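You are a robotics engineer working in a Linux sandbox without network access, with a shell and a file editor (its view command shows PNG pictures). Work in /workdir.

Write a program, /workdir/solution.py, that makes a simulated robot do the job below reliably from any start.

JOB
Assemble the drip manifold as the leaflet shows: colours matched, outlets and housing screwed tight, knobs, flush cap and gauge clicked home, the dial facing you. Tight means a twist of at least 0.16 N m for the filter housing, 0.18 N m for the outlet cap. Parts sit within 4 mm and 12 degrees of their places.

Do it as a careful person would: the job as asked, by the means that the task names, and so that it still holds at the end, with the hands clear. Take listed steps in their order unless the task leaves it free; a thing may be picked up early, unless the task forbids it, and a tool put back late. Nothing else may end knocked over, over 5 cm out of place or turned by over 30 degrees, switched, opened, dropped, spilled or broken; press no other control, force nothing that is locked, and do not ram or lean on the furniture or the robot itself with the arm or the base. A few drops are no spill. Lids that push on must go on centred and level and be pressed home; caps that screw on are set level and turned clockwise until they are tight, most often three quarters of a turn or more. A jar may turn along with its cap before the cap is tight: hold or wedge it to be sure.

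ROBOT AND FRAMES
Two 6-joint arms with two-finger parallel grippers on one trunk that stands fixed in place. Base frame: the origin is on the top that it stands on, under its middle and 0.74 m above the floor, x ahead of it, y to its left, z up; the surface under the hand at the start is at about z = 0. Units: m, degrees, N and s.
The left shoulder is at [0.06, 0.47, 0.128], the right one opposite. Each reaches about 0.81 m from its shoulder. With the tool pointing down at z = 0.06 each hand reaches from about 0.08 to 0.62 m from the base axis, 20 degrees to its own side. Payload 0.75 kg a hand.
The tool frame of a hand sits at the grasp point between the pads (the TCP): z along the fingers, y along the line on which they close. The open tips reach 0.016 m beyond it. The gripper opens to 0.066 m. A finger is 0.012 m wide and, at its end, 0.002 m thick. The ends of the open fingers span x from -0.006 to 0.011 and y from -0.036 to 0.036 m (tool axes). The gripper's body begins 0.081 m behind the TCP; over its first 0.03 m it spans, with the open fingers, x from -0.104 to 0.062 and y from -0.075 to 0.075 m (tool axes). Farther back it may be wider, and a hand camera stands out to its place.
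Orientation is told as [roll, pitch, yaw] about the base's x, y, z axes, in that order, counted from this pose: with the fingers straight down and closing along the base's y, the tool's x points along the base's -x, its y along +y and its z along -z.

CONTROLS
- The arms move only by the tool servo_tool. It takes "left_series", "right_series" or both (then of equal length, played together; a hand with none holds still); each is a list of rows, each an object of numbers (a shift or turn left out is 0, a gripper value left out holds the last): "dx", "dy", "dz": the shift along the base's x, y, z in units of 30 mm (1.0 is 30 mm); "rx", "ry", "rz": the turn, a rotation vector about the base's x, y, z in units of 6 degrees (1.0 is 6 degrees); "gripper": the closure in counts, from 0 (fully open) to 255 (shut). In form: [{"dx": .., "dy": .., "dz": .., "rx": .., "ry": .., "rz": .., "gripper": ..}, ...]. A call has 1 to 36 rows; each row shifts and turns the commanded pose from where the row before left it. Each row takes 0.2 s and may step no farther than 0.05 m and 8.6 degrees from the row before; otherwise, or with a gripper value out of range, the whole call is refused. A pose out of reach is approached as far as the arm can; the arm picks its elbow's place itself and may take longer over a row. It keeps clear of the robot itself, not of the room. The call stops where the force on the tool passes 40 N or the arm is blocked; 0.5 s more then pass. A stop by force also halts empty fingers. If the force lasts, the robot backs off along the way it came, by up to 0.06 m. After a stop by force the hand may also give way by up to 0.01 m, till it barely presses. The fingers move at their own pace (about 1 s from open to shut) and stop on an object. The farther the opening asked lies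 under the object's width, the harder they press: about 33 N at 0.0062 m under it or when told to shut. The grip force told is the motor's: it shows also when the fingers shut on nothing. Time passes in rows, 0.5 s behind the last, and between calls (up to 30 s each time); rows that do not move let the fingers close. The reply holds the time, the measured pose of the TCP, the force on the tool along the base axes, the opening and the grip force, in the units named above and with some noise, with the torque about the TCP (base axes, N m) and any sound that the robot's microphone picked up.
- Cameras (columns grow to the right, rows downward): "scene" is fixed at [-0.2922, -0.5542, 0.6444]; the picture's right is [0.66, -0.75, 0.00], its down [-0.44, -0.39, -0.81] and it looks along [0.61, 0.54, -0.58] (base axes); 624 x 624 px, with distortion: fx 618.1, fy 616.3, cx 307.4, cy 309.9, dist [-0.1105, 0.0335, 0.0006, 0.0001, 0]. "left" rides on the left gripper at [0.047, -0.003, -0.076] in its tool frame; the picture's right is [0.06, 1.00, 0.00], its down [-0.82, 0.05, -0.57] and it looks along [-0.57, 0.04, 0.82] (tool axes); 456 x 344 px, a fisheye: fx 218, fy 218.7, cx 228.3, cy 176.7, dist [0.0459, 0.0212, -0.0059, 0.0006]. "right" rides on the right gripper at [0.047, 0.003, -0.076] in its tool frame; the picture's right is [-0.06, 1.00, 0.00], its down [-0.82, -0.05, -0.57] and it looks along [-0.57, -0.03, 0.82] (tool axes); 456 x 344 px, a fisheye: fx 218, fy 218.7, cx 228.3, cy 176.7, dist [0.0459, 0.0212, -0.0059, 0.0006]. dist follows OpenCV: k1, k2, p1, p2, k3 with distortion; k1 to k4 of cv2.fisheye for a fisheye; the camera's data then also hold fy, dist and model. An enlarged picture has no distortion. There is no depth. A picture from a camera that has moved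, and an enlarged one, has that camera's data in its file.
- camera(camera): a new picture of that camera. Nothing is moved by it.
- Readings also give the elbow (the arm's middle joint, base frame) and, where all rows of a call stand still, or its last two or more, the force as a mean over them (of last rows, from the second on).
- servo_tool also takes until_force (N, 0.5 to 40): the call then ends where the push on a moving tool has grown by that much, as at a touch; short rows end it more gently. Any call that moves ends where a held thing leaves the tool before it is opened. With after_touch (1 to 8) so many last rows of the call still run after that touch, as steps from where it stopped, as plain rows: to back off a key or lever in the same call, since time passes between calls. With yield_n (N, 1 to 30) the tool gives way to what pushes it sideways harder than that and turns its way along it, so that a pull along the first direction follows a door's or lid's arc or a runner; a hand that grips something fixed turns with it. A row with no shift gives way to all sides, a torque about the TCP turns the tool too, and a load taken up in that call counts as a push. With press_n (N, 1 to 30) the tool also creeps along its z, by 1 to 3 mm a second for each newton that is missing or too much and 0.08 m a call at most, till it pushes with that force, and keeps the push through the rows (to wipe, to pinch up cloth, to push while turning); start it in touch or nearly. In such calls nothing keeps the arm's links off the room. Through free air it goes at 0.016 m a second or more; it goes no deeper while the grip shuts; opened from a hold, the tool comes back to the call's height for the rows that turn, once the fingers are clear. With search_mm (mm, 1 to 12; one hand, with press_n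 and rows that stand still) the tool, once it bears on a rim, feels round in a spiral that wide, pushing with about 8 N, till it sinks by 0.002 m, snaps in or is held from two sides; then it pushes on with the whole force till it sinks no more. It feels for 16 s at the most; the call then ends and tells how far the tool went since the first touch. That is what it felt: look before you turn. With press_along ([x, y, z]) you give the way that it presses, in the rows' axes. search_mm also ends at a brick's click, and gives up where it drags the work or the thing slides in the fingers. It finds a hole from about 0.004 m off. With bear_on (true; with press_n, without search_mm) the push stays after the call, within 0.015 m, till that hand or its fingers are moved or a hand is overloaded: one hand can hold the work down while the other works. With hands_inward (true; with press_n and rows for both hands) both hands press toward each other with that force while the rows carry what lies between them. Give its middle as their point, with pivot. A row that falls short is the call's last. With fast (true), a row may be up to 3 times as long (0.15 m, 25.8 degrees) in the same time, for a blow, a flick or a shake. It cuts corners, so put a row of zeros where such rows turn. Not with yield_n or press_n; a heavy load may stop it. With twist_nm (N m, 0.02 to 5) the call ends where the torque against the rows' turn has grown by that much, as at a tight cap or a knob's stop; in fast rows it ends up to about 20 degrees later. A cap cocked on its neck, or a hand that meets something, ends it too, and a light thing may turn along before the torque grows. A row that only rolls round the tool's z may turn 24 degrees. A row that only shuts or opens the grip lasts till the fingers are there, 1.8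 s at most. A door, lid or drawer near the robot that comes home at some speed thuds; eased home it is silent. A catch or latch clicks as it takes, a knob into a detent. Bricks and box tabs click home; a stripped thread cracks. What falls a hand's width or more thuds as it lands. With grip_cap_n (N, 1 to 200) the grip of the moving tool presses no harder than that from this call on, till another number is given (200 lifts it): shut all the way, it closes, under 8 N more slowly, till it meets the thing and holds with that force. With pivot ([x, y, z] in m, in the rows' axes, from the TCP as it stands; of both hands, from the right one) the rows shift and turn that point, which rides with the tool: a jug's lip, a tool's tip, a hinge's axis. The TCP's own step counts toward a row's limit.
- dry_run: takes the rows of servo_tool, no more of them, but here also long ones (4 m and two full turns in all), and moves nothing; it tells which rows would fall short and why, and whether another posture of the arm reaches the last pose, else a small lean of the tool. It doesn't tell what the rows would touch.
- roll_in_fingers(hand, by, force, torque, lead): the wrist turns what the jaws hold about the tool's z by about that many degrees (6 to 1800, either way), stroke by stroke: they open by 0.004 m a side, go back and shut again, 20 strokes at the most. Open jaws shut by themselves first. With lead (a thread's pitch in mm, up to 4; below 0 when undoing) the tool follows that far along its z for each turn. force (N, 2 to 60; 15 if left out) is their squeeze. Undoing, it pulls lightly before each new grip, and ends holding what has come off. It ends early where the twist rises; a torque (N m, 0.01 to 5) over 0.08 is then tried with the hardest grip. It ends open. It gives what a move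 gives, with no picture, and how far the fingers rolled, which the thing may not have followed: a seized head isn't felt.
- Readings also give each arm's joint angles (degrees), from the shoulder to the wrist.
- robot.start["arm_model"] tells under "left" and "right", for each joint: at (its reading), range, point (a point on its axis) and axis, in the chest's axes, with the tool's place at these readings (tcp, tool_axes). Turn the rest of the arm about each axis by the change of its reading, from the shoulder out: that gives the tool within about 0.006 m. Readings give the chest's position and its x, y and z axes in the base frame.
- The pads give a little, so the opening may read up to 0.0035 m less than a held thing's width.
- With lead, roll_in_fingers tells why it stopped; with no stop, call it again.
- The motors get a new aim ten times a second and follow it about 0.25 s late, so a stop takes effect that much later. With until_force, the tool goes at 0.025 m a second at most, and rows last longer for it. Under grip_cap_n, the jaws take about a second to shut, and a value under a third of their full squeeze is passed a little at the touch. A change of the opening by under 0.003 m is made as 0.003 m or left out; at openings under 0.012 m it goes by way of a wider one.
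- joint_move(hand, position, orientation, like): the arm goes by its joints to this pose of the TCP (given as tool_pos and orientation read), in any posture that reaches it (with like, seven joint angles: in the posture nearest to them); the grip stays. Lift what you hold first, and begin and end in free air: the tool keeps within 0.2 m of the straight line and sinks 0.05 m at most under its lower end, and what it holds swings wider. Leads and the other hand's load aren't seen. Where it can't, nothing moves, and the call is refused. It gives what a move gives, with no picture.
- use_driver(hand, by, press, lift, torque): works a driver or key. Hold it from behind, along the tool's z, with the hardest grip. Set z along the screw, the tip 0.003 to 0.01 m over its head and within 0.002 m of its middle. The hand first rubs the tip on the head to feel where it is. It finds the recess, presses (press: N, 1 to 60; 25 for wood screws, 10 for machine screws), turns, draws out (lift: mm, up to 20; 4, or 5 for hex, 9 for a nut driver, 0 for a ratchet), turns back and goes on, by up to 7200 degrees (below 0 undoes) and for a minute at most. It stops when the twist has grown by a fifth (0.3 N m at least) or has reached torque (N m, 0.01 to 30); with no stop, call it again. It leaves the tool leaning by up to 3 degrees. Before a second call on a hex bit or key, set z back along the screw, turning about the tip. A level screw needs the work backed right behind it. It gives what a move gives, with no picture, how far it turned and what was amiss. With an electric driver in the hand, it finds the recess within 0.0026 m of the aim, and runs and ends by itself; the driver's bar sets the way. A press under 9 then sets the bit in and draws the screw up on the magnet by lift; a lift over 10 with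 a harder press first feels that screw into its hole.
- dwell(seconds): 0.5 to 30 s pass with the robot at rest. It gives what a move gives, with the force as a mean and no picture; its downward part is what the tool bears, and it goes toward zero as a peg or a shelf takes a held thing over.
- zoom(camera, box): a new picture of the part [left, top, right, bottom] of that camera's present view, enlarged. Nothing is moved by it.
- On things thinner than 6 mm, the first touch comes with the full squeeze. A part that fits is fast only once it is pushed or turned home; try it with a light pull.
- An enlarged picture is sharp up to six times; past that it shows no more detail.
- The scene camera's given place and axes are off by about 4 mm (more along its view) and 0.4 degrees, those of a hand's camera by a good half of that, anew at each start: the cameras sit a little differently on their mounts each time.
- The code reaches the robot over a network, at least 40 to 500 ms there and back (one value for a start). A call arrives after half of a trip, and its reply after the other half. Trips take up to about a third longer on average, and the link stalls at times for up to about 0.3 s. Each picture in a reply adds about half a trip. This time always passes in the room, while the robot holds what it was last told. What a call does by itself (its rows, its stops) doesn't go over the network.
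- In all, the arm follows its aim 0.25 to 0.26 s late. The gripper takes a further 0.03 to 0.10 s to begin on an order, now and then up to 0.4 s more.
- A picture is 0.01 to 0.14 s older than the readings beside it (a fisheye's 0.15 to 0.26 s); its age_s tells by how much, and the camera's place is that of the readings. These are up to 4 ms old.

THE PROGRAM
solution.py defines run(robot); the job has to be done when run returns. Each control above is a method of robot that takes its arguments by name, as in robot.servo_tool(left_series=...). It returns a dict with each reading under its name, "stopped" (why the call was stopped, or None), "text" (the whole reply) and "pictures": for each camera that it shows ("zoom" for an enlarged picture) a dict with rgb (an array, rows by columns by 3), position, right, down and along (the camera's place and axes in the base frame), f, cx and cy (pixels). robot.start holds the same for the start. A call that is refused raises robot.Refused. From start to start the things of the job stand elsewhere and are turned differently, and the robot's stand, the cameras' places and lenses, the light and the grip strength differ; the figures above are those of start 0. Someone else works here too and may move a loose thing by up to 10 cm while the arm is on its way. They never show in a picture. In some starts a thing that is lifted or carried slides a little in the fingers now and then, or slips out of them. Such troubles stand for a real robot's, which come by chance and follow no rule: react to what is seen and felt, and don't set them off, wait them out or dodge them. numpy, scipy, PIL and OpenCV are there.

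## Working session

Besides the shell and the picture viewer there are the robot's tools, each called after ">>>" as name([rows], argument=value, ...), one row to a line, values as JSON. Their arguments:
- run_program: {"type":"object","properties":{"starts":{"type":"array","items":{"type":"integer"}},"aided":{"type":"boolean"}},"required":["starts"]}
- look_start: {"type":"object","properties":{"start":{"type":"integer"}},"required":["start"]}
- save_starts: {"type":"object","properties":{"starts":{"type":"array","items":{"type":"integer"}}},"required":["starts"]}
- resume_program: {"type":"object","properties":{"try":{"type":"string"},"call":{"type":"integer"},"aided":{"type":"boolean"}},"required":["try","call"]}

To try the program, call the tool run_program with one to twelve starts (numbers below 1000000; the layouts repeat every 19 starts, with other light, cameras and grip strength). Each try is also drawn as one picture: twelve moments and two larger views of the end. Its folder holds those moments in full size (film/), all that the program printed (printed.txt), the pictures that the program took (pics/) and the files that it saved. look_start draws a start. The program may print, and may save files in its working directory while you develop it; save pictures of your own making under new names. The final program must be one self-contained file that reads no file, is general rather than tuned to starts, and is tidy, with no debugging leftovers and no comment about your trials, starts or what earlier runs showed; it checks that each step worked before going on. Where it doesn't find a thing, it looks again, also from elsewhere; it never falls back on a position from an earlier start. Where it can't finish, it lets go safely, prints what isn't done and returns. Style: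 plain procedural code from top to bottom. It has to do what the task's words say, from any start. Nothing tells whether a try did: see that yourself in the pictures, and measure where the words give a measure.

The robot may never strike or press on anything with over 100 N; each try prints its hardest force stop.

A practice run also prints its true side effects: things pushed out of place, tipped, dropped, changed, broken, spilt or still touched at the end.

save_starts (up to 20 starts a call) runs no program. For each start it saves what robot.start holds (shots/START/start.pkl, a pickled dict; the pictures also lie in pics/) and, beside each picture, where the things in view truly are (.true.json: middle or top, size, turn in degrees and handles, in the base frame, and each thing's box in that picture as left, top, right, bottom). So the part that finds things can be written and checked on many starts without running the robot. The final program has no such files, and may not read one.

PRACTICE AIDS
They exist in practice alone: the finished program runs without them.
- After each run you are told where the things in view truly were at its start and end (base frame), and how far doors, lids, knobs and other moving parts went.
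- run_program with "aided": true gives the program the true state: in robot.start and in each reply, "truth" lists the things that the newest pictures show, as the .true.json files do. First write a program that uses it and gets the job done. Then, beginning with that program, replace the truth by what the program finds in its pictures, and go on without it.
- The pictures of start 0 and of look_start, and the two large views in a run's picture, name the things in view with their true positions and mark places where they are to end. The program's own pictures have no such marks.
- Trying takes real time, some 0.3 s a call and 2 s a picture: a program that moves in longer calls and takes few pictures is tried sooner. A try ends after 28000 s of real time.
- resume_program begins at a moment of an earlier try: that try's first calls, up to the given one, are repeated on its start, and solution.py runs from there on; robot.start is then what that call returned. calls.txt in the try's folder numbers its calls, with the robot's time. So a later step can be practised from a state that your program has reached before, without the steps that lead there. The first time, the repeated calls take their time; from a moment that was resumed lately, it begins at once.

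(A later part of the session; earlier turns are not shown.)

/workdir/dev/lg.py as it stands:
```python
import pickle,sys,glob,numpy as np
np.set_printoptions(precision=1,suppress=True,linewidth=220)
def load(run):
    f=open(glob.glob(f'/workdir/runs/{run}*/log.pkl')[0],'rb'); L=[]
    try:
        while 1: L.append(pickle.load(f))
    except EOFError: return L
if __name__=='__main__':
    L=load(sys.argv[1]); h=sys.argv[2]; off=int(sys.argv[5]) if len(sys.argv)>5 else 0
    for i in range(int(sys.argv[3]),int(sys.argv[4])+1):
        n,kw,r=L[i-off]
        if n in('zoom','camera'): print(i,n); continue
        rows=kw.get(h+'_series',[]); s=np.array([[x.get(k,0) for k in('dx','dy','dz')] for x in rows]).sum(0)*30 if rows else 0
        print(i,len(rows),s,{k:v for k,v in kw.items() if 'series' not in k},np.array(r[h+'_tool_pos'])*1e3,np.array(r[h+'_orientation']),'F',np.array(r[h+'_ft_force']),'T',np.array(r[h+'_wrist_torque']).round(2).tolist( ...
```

View /workdir/tmp/a.png

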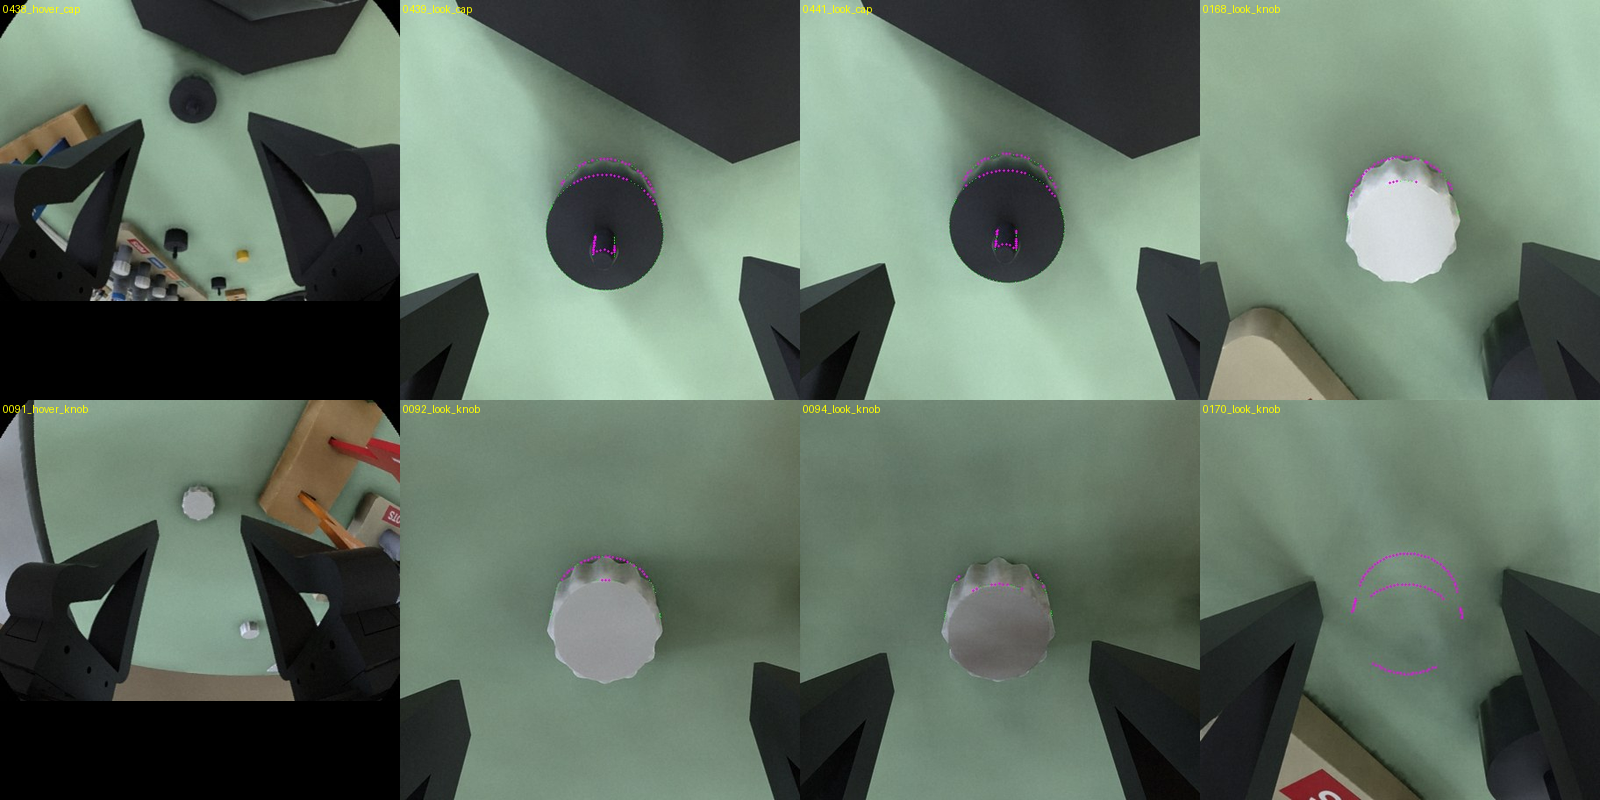

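```bash
cd /workdir; python - <<'E'
import sys; sys.path.insert(0,'/workdir/dev')
from lg import load
L=load('033_start30'); print(L[440][2]['text'][:900])
E
awk '/STEP 15/{f=1} /STEP 16/{f=0} f' runs/033_start29/dev.txt | grep -v "things\|board" | cut -c1-190 | head -70
```

```text
clock: 795.8
left_tool_pos: [0.3161, 0.4997, 0.2414]
left_orientation: [2.8, -1.2, -6.1]
left_ft_force: [7.0, -0.7, 3.5]
left_wrist_torque: [-0.03, 0.18, -0.04]
left_opening: 0.0473
left_grip_force: 0.1
left_joint angles: [-4.6, -20.2, 0.0, 108.2, -2.5, 90.4, -10.8]
left_elbow: [0.012, 0.4659, 0.4299]
right_tool_pos: [0.1502, -0.3717, 0.0801]
right_orientation: [-1.0, 3.2, 74.8]
right_ft_force: [-1.4, -2.0, 8.0]
right_wrist_torque: [-0.32, 0.27, -0.01]
right_opening: 0.0563
right_grip_force: 0.0
right_joint angles: [50.7, -36.6, 0.0, 151.2, -2.4, 68.0, -23.2]
right_elbow: [-0.023, -0.5711, 0.4044]
right hand out of reach, approached as far as the arm can: row 1 (row 1: the arm would meet the robot's body; short by 0.03 m and 1.0 degrees)
right joints allow a turn about the tool's z of: [40.0, 0.0]
chest position: [-0.0, 0.0001, 0.1281]
chest axes: [[1.0, 0.0, 0.0], [0.0, 1.0, 0.0], [0.0,
#744 CHECKPOINT STEP 15 gauge t 3278 cpu 51
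#744 TAKE None gauge left [0.1  0.1  0.01] cost 20.79 tilts 45.00 45.00 room 9.91 t 1594.70
#748 look 0.00
#748 TROUBLE the gauge cannot be taken as planned
#748 CHECKPOINT trouble t 3294 cpu 52
#750 TAKE None gauge left [0.1  0.1  0.01] cost 20.79 tilts 45.00 45.00 room 9.91 t 1610.60
#753 look 0.00
#753 TROUBLE the gauge cannot be taken as planned
#753 CHECKPOINT trouble t 3307 cpu 52
#781 TAKE None gauge left [0.1  0.1  0.01] cost 20.76 tilts 45.00 45.00 room 9.91 t 1688.70
#784 look 0.90 miss [  0.01 -13.19 -60.93] [ 0.75  0.11 -4.84]
#786 look 0.99 miss [ 0.78  1.35 -0.9 ] [ 0.72  0.66 -0.13]
#787 shut t 1704.60 F [-4.03 16.4   5.07] T [0.17 0.05 0.02] open 42.80 32.20
#789 slid? 0.15 0.15 8
#789 in hand [-0.81  0.    1.66  0.07 -1.02  0.59] match 0.15 8
#792 CHECKPOINT over gauge t 3458 cpu 56
#794 in hand [-0.99  0.18  1.61  0.1  -0.79  0.56] match 0.51 23
#794 line up [-169.75   41.15   53.82]
#795 line up [-168.06   39.26   55.02]
#796 line up [-166.22   38.44   55.06]
#798 slid? 0.37 0.38 17
#798 in hand [-1.03  0.29  1.65  0.11 -0.78  0.55] match 0.37 17
#798 line up [-164.03   36.68   57.  ]
#799 line up [-163.24   36.75   56.47]
#800 line up [-161.81   35.79   59.17]
#800 TROUBLE the gauge cannot be brought over its place
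#800 CHECKPOINT trouble t 3478 cpu 56
#805 in hand [-0.71  0.18  1.87  0.12 -1.39  0.53] match 0.94 44
#807 down [0.54 0.24 0.7 ] t 1742.80 F [-1.  -0.9  8.3] T [0.08 0.   0.07] open 42.80 32.80
#812 TAKE None gauge left [0.28 0.1  0.01] cost 20.66 tilts 45.00 45.00 room 9.91 t 1749.90
#815 look 0.97 miss [  0.17  -2.8  -61.39] [ 0.29 -0.49 -0.  ]
#817 look 0.68 miss [-0.58  0.57 -1.15] [-0.31 -0.81 -0.43]
#818 shut t 1759.00 F [-0.3  -4.12  5.08] T [0.1  0.13 0.14] open 42.80 32.80
#820 in hand [ 0.91  0.26 -0.95  0.62 -0.32 -0.22] match 0.98 47
#822 CHECKPOINT over gauge t 3552 cpu 58
#824 slid? 0.31 0.13 8
#824 in hand [ 0.96  0.32 -1.04  0.61 -0.68 -0.21] match 0.31 20
#824 line up [ 0.31 -0.54  6.97]
#825 dip [-0.22 -0.27 14.15] aim 12.67 t 1772.20 F [-2.4  2.7  2.8] T [-0.13  0.18 -0.17] open 42.80 33.00
#826 dip [ 0.03 -0.29 11.66] aim 8.67 t 1773.40 F [ 0.3 -1.8  3.8] T [-0.02  0.07 -0.2 ] open 42.80 33.50
#827 dip [-0.15  0.16  6.78] aim 4.67 t 1774.60 F [-2.5  1.6  2.6] T [-0.14  0.03 -0.1 ] open 42.80 32.70
#828 dip [-0.25  0.54  3.61] aim 0.67 t 1775.80 F [-7.3  3.8  4. ] T [-0.05 -0.43  0.2 ] open 42.80 32.30
#828 sunk [-0.25  0.54  3.61] t 1775.80 F [-7.3  3.8  4. ] T [-0.05 -0.43  0.2 ] open 42.80 32.30
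#831 check 0.14 9 [-0.    0.01  4.98 -0.01  0.   -0.17]
#832 TAKE None gauge left [0.45 0.07 0.06] cost 10.68 tilts 7.50 7.50 room 12.00 t 1780.80
#835 look 0.00 miss [  2.28  -0.72 -57.06] [-0.1  -0.6  -0.51]
#837 look 0.00 miss [ 0.94 -0.96 -1.01] [-0.11  0.07  0.05]
#838 shut t 1792.30 F [-2.51  1.64  3.24] T [0.11 0.03 0.03] open 19.20 32.70
#839 turned [ 0.16 -0.29 -0.08] t 1798.10 F [-18.43  16.93  -4.64] T [ 0.02  0.   -0.02] open 19.20 33.40
#839 sunk [ 0.78 -0.46  5.65] t 1798.10 F [-18.43  16.93  -4.64] T [ 0.02  0.   -0.02] open 19.20 33.40
#840    reply: None | heard snap
#840 pressed 20 snap t 1801.40 F [ 2.03 -2.22 21.83] T [ 0.64  0.75 -0.05] open 19.20 33.00
#843 check 0.00 0 [0. 0. 0. 0. 0. 0.]
```

```bash
cd /workdir; awk '/STEP 15/{f=1} /STEP 16/{f=0} f' runs/033_start31/dev.txt | grep -v "things" | cut -c1-170 | head -120
```

```text
#691 CHECKPOINT STEP 15 gauge t 2723 cpu 63
#691 TAKE None gauge left [0.25 0.36 0.01] cost 0.34 tilts 0.00 0.00 room 12.00 t 1281.80
#694 look 0.86 miss [  0.42  -1.35 -59.95] [0.08 0.05 1.76]
#696 look 0.83 miss [ 2.28 -0.86  1.77] [-0.    0.05 -0.24]
#697 shut t 1290.60 F [ 2.6  -2.16  8.86] T [0.15 0.2  0.03] open 42.80 28.40
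#699 in hand [-2.2   0.02 -2.47  0.03  0.37  0.1 ] match 0.69 101
#701 in hand [-2.03  0.1  -2.59  0.04 -0.17 -0.02] match 0.71 105
#703 down [-0.4   1.   -0.91] t 1299.70 F [-7.3  3.8 12.1] T [-0.27 -0.52  0.  ] open 42.80 28.60
#706 TAKE None gauge left [0.33 0.55 0.01] cost 20.97 tilts 45.00 45.00 room 9.91 t 1303.90
#709 look 0.00
#709 TROUBLE the gauge cannot be taken as planned
#709 CHECKPOINT trouble t 2769 cpu 65
#711 TAKE None gauge left [0.28 0.36 0.01] cost 20.78 tilts 45.00 45.00 room 9.91 t 1312.80
#714 look 0.90 miss [  3.51  -0.25 -60.04] [ 0.27 -0.33  0.35]
#716 look 0.83 miss [-0.62  1.07 -0.59] [0.61 0.44 0.09]
#717 shut t 1321.20 F [ 3.17 -4.46  8.04] T [-0.08  0.05  0.14] open 42.80 28.90
#718    reply: stopped in row 6 (left hand): the held thing left the tool; the commanded pose is now the measured one | heard None
#718 TROUBLE the gauge left the fingers
#718 CHECKPOINT trouble t 2788 cpu 66
#722 board left match 0.00 0 surprise 0.00 move [0. 0. 0.] [0. 0. 0.]
#722 TAKE None gauge left [0.3  0.35 0.01] cost 20.81 tilts 45.00 45.00 room 9.91 t 1331.60
#725 look 0.97 miss [  2.74   0.39 -60.21] [ 0.46 -1.    1.26]
#727 look 0.99 miss [ 2.12 -1.04 -0.6 ] [ 0.15 -0.33  0.66]
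#728 shut t 1342.00 F [-3.08 -1.38 12.19] T [-0.13  0.15  0.  ] open 42.80 29.20
#730 slid? 0.08 0.33 7
#730 in hand [ 0.65 -0.    0.17 -0.33 -0.1  -0.6 ] match 0.08 4
#732 board left match 0.71 309 surprise 0.95 move [ 0.15 -0.33 -0.32] [-0.03 -0.1   0.18]
#732 CHECKPOINT over gauge t 2827 cpu 67
#734 board left match 0.62 229 surprise 1.87 move [-0.41  0.52 -0.13] [-0.06 -0.17 -0.12]
#734 slid? 0.34 0.35 23
#734 in hand [ 0.14 -0.06 -0.32 -0.33 -0.66 -0.59] match 0.34 23
#734 line up [0.81 0.59 7.29]
#735 line up [-0.96 -0.47  5.01]
#736 dip [-1.41 -0.24  9.95] aim 10.71 t 1354.60 F [-4.3  3.   2.7] T [ 0.06 -0.24  0.14] open 42.80 28.80
#737 dip [-1.68 -0.14  6.89] aim 6.71 t 1355.60 F [ 1.6 -1.7  5.6] T [-0.07  0.19 -0.26] open 42.80 28.80
#738 dip [-1.68 -0.33  1.51] aim 2.71 t 1356.60 F [-4.3  0.8  2. ] T [-0.14 -0.14  0.05] open 42.80 29.10
#738 sunk [-1.68 -0.33  1.51] t 1356.60 F [-4.3  0.8  2. ] T [-0.14 -0.14  0.05] open 42.80 29.10
#741 board left match 0.64 372 surprise 1.64 move [-0.17  0.18  0.7 ] [-0.01 -0.02 -0.08]
#741 check 0.23 14 [ 0.13  0.    8.79 -0.    0.15 -0.08]
#742 TAKE None gauge left [0.45 0.   0.06] cost 18.38 tilts 30.00 30.00 room 11.64 t 1360.20
#744 board left match 0.76 318 surprise 0.93 move [ 0.45 -0.27 -0.03] [-0.09 -0.05  0.13]
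#745 board left match 0.71 296 surprise 2.40 move [0.14 0.42 0.3 ] [-0.04 -0.13  0.04]
#745 look 0.00 miss [  1.89   1.22 -53.43] [-0.26 -0.67 -0.38]
#747 board left match 0.76 242 surprise 0.98 move [ 0.34 -0.07  0.3 ] [-0.02 -0.04  0.  ]
#747 look 0.00 miss [ 1.34  0.4  -3.15] [0.19 0.11 0.32]
#749 board left match 0.72 221 surprise 0.91 move [ 0.01 -0.01  0.26] [-0.01 -0.03 -0.  ]
#749 look 0.00 miss [-0.53 -1.29  0.24] [-0.17 -0.2   0.02]
#750 shut t 1372.50 F [-1.66  0.95  3.73] T [-0.05  0.12  0.03] open 19.20 29.50
#751 turned [ 0.28 -0.11 -0.62] t 1378.00 F [-19.44  17.25  -3.08] T [-0.18 -0.23  0.14] open 19.10 28.50
#751 sunk [-0.36 -0.01  4.38] t 1378.00 F [-19.44  17.25  -3.08] T [-0.18 -0.23  0.14] open 19.10 28.50
#752 pressed 20  t 1381.00 F [-4.1   8.24 19.63] T [ 0.49  0.67 -0.16] open 19.20 29.10
#753 pressed 26  t 1384.00 F [-5.    9.57 28.18] T [ 0.42  0.75 -0.15] open 19.20 28.80
#756 board left match 0.21 41 surprise 0.67 move [ 0.41 -0.6   0.25] [ 0.04 -0.03  0.01]
#756 check 0.00 0 [-0.  0.  0.  0.  0.  0.]
#757 TROUBLE the gauge is not home
#757 CHECKPOINT trouble t 2918 cpu 68
#759 TAKE None gauge right [0.45 0.   0.06] cost 8.49 tilts 30.00 30.00 room 12.00 t 1390.60
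#762 board right match 0.08 10 surprise 0.53 move [ 0.92 -0.43 -0.06] [-0.01 -0.01 -0.05]
#762 board right match 0.69 86 surprise 1.53 move [12.39  2.87 -0.27] [-0.02 -0.   -0.71]
#763 board right match 0.43 122 surprise 1.96 move [-0.39  1.32 -0.11] [0.   0.04 0.12]
#763 look 0.00 miss [ 11.86   2.81 -69.2 ] [-0.26  0.76 -0.81]
#765 board right match 0.27 75 surprise 1.82 move [0.19 1.76 0.38] [-0.01 -0.02 -0.02]
#765 look 0.00 miss [ 3.13 -2.7  -0.34] [-0.4   0.47 -0.34]
#767 board right match 0.25 79 surprise 1.45 move [-1.5  -0.17  0.22] [ 0.02 -0.01 -0.48]
#767 look 0.00 miss [0.52 0.33 2.83] [ 0.08 -0.33 -0.38]
#769 board right match 0.30 89 surprise 1.45 move [-1.18  1.18  0.11] [-0.02 -0.   -0.75]
#769 look 0.00 miss [-0.3  -0.91 -2.42] [-0.23  0.04  0.32]
#770 shut t 1409.80 F [-6.39 -4.03  4.34] T [ 0.02 -0.08 -0.1 ] open 19.50 28.80
#771 turned [ 0.21 -0.19 -0.23] t 1410.90 F [-15.8  -12.78  -2.46] T [-0.27  0.19  0.05] open 19.40 28.70
#771 sunk [4.21 2.98 0.3 ] t 1410.90 F [-15.8  -12.78  -2.46] T [-0.27  0.19  0.05] open 19.40 28.70
#772 pressed 20  t 1413.90 F [-2.94 -4.55 18.81] T [-0.52  0.73  0.18] open 19.20 28.60
#773 pressed 26  t 1416.80 F [-7.46 -9.33 27.12] T [-0.47  0.76  0.13] open 19.40 29.40
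#776 board right match 0.30 71 surprise 2.73 move [1.91 4.88 0.35] [-0.01 -0.    0.79]
#776 check 0.19 5 [-0.04  0.07  3.62 -0.08 -0.06  0.02]
#777 TROUBLE the gauge is not home
#777 CHECKPOINT trouble t 2987 cpu 69
#779 TAKE None gauge right [0.45 0.   0.06] cost 8.51 tilts 30.00 30.00 room 12.00 t 1424.00
#781 board right match 0.63 97 surprise 0.87 move [-0.25  1.26 -0.27] [-0.01  0.03 -0.45]
#782 board right match 0.52 144 surprise 1.14 move [ 0.19  0.75 -0.15] [0.01 0.05 0.43]
#782 look 0.00 miss [ -1.44   3.53 -54.63] [ 0.21 -0.46  0.27]
#784 board right match 0.23 68 surprise 0.49 move [ 0.23 -0.01 -0.14] [-0.01  0.02  0.08]
#784 look 0.00 miss [ 1.2  -0.4  -0.07] [ 0.48 -0.01  0.08]
#785 shut t 1430.30 F [-3.4  -4.2   1.25] T [-0.17  0.15  0.09] open 19.40 28.80
#786 turned [-0.12 -0.16  0.02] t 1431.50 F [15.83 13.76  4.92] T [-0.15  0.1   0.13] open 19.20 28.90
#786 sunk [-10.73  -1.05  -0.38] t 1431.50 F [15.83 13.76  4.92] T [-0.15  0.1   0.13] open 19.20 28.90
#787    reply: None | heard snap
#787 pressed 20 snap t 1434.40 F [ 8.83  3.65 16.92] T [-0.42  0.45  0.12] open 19.20 29.00
#790 board right match 0.20 79 surprise 1.22 move [ 0.71 -0.37  0.59] [ 0.04 -0.    0.06]
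#790 check 0.09 8 [ 0.07 -0.   10.45  0.    0.24 -1.33]
```

```bash
cd /workdir; wc -l src/*.py; ls exp dev; cat src/s1_math.py src/s3_shapes.py
```

```text
  103 src/s1_math.py
  260 src/s2_vision.py
   60 src/s3_shapes.py
  169 src/s4_arm.py
  105 src/s5_sight.py
  255 src/s6_find.py
  134 src/s7_move.py
  147 src/s8_plan.py
  333 src/s9_handle.py
  172 src/sa_survey.py
  205 src/sb_run.py
 1943 total
dev:
__pycache__
ba.py
ba1.py
ba2.py
ba3.py
ba4.py
ba5.py
base.py
bias.py
coarse.py
f.sh
fric.py
hooks.py
kin.py
lag.py
lg.py
mani.py
off.py
rec.py
t1.py
t10.py
t11.py
t12.py
t13.py
t14.py
t15.py
t16.py
t17.py
t18.py
t19.py
t2.py
t20.py
t21.py
t22.py
t23.py
t24.py
t25.py
t3.py
t4.py
t5.py
t6.py
t7.py
t8.py
t9.py
vis.py

exp:
common.py
e1.py
e10.py
e11.py
e2.py
e3.py
e4.py
e5.py
e6.py
e7.py
e8.py
e9.py
skills.py
"""Assembles the drip manifold as its leaflet shows.

Every thing is described by a few rods and boxes. Their edges are matched with the hand cameras' pictures. That tells
where the parts lie, how they sit in the fingers and, from the manifold, where the hands truly are.
Poses are 4x4 matrices in metres, in the base frame. Shapes are given in millimetres.
"""
from collections import namedtuple
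from itertools import product

import cv2
import numpy as np
from numpy.linalg import inv, norm
from scipy.optimize import minimize
from scipy.spatial.transform import Rotation

MM = 0.001
DEG = np.pi / 180
HANDS = ('left', 'right')


class Trouble(Exception):
    """A step did not work."""


class Record:
    """Named values."""

    def __init__(self, **values):
        vars(self).update(values)


# ---------------------------------------------------------------- poses

def unit(v):
    v = np.asarray(v, float)
    return v / (norm(v, axis=-1, keepdims=True) + 1e-15)


def shifted(x=0.0, y=0.0, z=0.0):
    pose = np.eye(4)
    pose[:3, 3] = x, y, z
    return pose


def turned(x=0.0, y=0.0, z=0.0):
    """The turn by a rotation vector."""
    pose = np.eye(4)
    pose[:3, :3] = cv2.Rodrigues(np.array([x, y, z], float))[0]
    return pose


def from_twist(twist):
    return shifted(*twist[:3]) @ turned(*twist[3:])


def to_twist(pose):
    return np.r_[pose[:3, 3], Rotation.from_matrix(pose[:3, :3]).as_rotvec()]


def difference(goal, pose):
    """Shift and turn, along the base's axes, that take pose to goal."""
    return np.r_[goal[:3, 3] - pose[:3, 3], Rotation.from_matrix(goal[:3, :3] @ pose[:3, :3].T).as_rotvec()]


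def carry(pose, points):
    return np.asarray(points, float) @ pose[:3, :3].T + pose[:3, 3]


def moved_to(pose, point):
    return shifted(*(point - pose[:3, 3])) @ pose


def turned_about(frame, angle):
    """The turn about a frame's z that looks clockwise from above."""
    return frame @ turned(z=-angle) @ inv(frame)


def wrap(angle):
    return (angle + np.pi) % (2 * np.pi) - np.pi


def heading(vector):
    return np.arctan2(vector[1], vector[0])


def angle_between(a, b):
    return np.arccos(np.clip(unit(a) @ unit(b), -1, 1))


def aligning(a, b):
    """The least turn that lays direction a on direction b."""
    return turned(*unit(np.cross(a, b)) * angle_between(a, b))


def tilt_of(tool):
    """How far the fingers are from pointing straight down."""
    return np.arccos(np.clip(-tool[2, 2], -1, 1))


def pointing(point, yaw, lean=0.0):
    """A tool pose with the fingers down, then leaned so that they point ahead, along the yaw."""
    return shifted(*point) @ turned(z=yaw) @ turned(y=np.pi - lean)


# ---------------------------------------------------------------- the things

GREY, BLACK, HOLE, WHITE = (100, 103, 108), (30, 32, 34), (11, 11, 13), (163, 166, 166)
BRASS, WOOD, CLEAR, STEEL = (155, 125, 38), (165, 127, 84), (126, 147, 160), (140, 140, 143)
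BOARD, TABLE, MIRROR = (138, 134, 112), (116, 140, 119), (100, 120, 103)
COLOURS = {'green': (48, 100, 62), 'orange': (165, 92, 37), 'blue': (37, 73, 128), 'red': (130, 33, 39)}
GROUND = [box(TABLE, -2000, 2000, -2000, 2000, -10, 0)]

# The manifold's frame lies on the table under the first outlet: x away from the robot, y to its left.
LINES = (0, -64, -128, -192)
VALVE_X, LABEL_X, RAIL_X, PORT_Y, FILTER_Y, BOARD_TOP = -45.2, -70, 43, 60, 124, 18.2


def manifold_shape(labels):
    shape = [box(BOARD, -82, 58, -240, 184, 0, BOARD_TOP), box(BLACK, 33.2, 52.5, -220, 28, 18, 42.3, 'ts')]
    pipe = [rod(GREY, 16.5, -215, 170), rod(GREY, 19, -236, -215), rod(BRASS, 18, 170, 196, 'tbs')]
    shape += placed(pipe, shifted(z=37.5 * MM) @ turned(x=-np.pi / 2))
    for y, label in zip(LINES, labels):
        shape += [box(COLOURS[label], LABEL_X - 8.5, LABEL_X + 8.5, y - 24, y + 24, 18, BOARD_TOP + 0.05, 't'),
                  rod(GREY, 16, 37, 63, y=y), rod((120, 123, 130), 13.35, 63, 78, 't', y=y),
                  rod((45, 46, 50), 8.4, 78, 78.05, 't', y=y), box(GREY, VALVE_X, 0, y - 7, y + 7, 24, 40),
                  rod(GREY, 11, 18, 47, 't', VALVE_X, y), rod(BRASS, 3.3, 47, 56, 'tbs', VALVE_X, y),
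                  box(HOLE, RAIL_X - 2.6, RAIL_X + 2.6, y - 7.4, y + 7.4, 42.3, 42.35, 't')]
    shape += [rod(GREY, 11.7, 37, 70.7, y=PORT_Y), rod((45, 95, 170), 10, 70.7, 72.2, 't', y=PORT_Y),
              rod(BLACK, 6.4, 72.2, 72.25, 't', y=PORT_Y), rod(BLACK, 24, 18, 62.4, 'ts', y=FILTER_Y),
              rod(BLACK, 19, 62.4, 74.2, 'ts', y=FILTER_Y), rod(HOLE, 13.45, 74.2, 74.25, 't', y=FILTER_Y)]
    return shape + [box(BLACK, -24, 24, y - 5, y + 5, 18, 40.5) for y in (88, -32, -160)]


# The markers lean a little in their rack.
RACK_SLOTS = [shifted(x * MM, 0, 17 * MM) @ turned(y=3 * DEG) @ shifted(z=-12 * MM) for x in (-69, -23, 23, 69)]


def part_shape(kind, colour=None):
    """A part as it stands in the manifold, with the origin at its lower end."""
    tint = COLOURS.get(colour)
    if kind == 'knob':
        return [rod(WHITE, 12.9, 0, 13.5, 'bs'), rod(WHITE, 11.8, 13.5, 15, 't')]
    if kind == 'insert':
        return [rod(tint, 7.4, 0, 16.3, 'bs'), rod(tint, 12.5, 16.3, 24.2, 'tbs')]
    if kind == 'cap':
        return [rod(BLACK, 18, 0, 23, 'tbs'), rod(BLACK, 3, 23, 42, 'ts')]
    if kind == 'screen':
        return [rod(WHITE, 13, 0, 8.5, 'tbs'), rod(GREY, 12.8, 8.5, 50, 's'), rod(WHITE, 13, 50, 58, 'tbs'),
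                rod(BLACK, 8.5, 58, 58.05, 't')]
    if kind == 'housing':
        return [rod(BLACK, 27, 0, 18, 'tbs'), rod(CLEAR, 23.1, 18, 59.3, 'ts'), rod(CLEAR, 4.9, 59.3, 69, 'ts')]
    if kind == 'flush cap':
        return [rod(BRASS, 11, 0, 15, 'tbs')]
    if kind == 'gauge':
        case = [rod(WHITE, 22, -10.2, -10, 'b'), rod(MIRROR, 22, -10, 10), rod(STEEL, 22, 10, 10.2, 't')]
        stem = [rod(BRASS, 5.8, 0, 15, 'bs'), rod(BRASS, 10, 15, 25, 'bs')]
        return stem + placed(case, shifted(z=45 * MM) @ turned(y=np.pi / 2))
    if kind == 'stand':
        return [box(WOOD, -28, 28, -28, 28, 0, 18, 't'), rod(BLACK, 6.6, 18, 18.05, 't')]
    if kind == 'rack':
        return [box(WOOD, -95, 95, -25.3, 25.3, 0, 28, 't')]
    return [box(tint, -2, 2, -7, 7, 0, 69, 'bs'), box(tint, -2, 2, -22, 22, 69, 102, 'tbs')]
```

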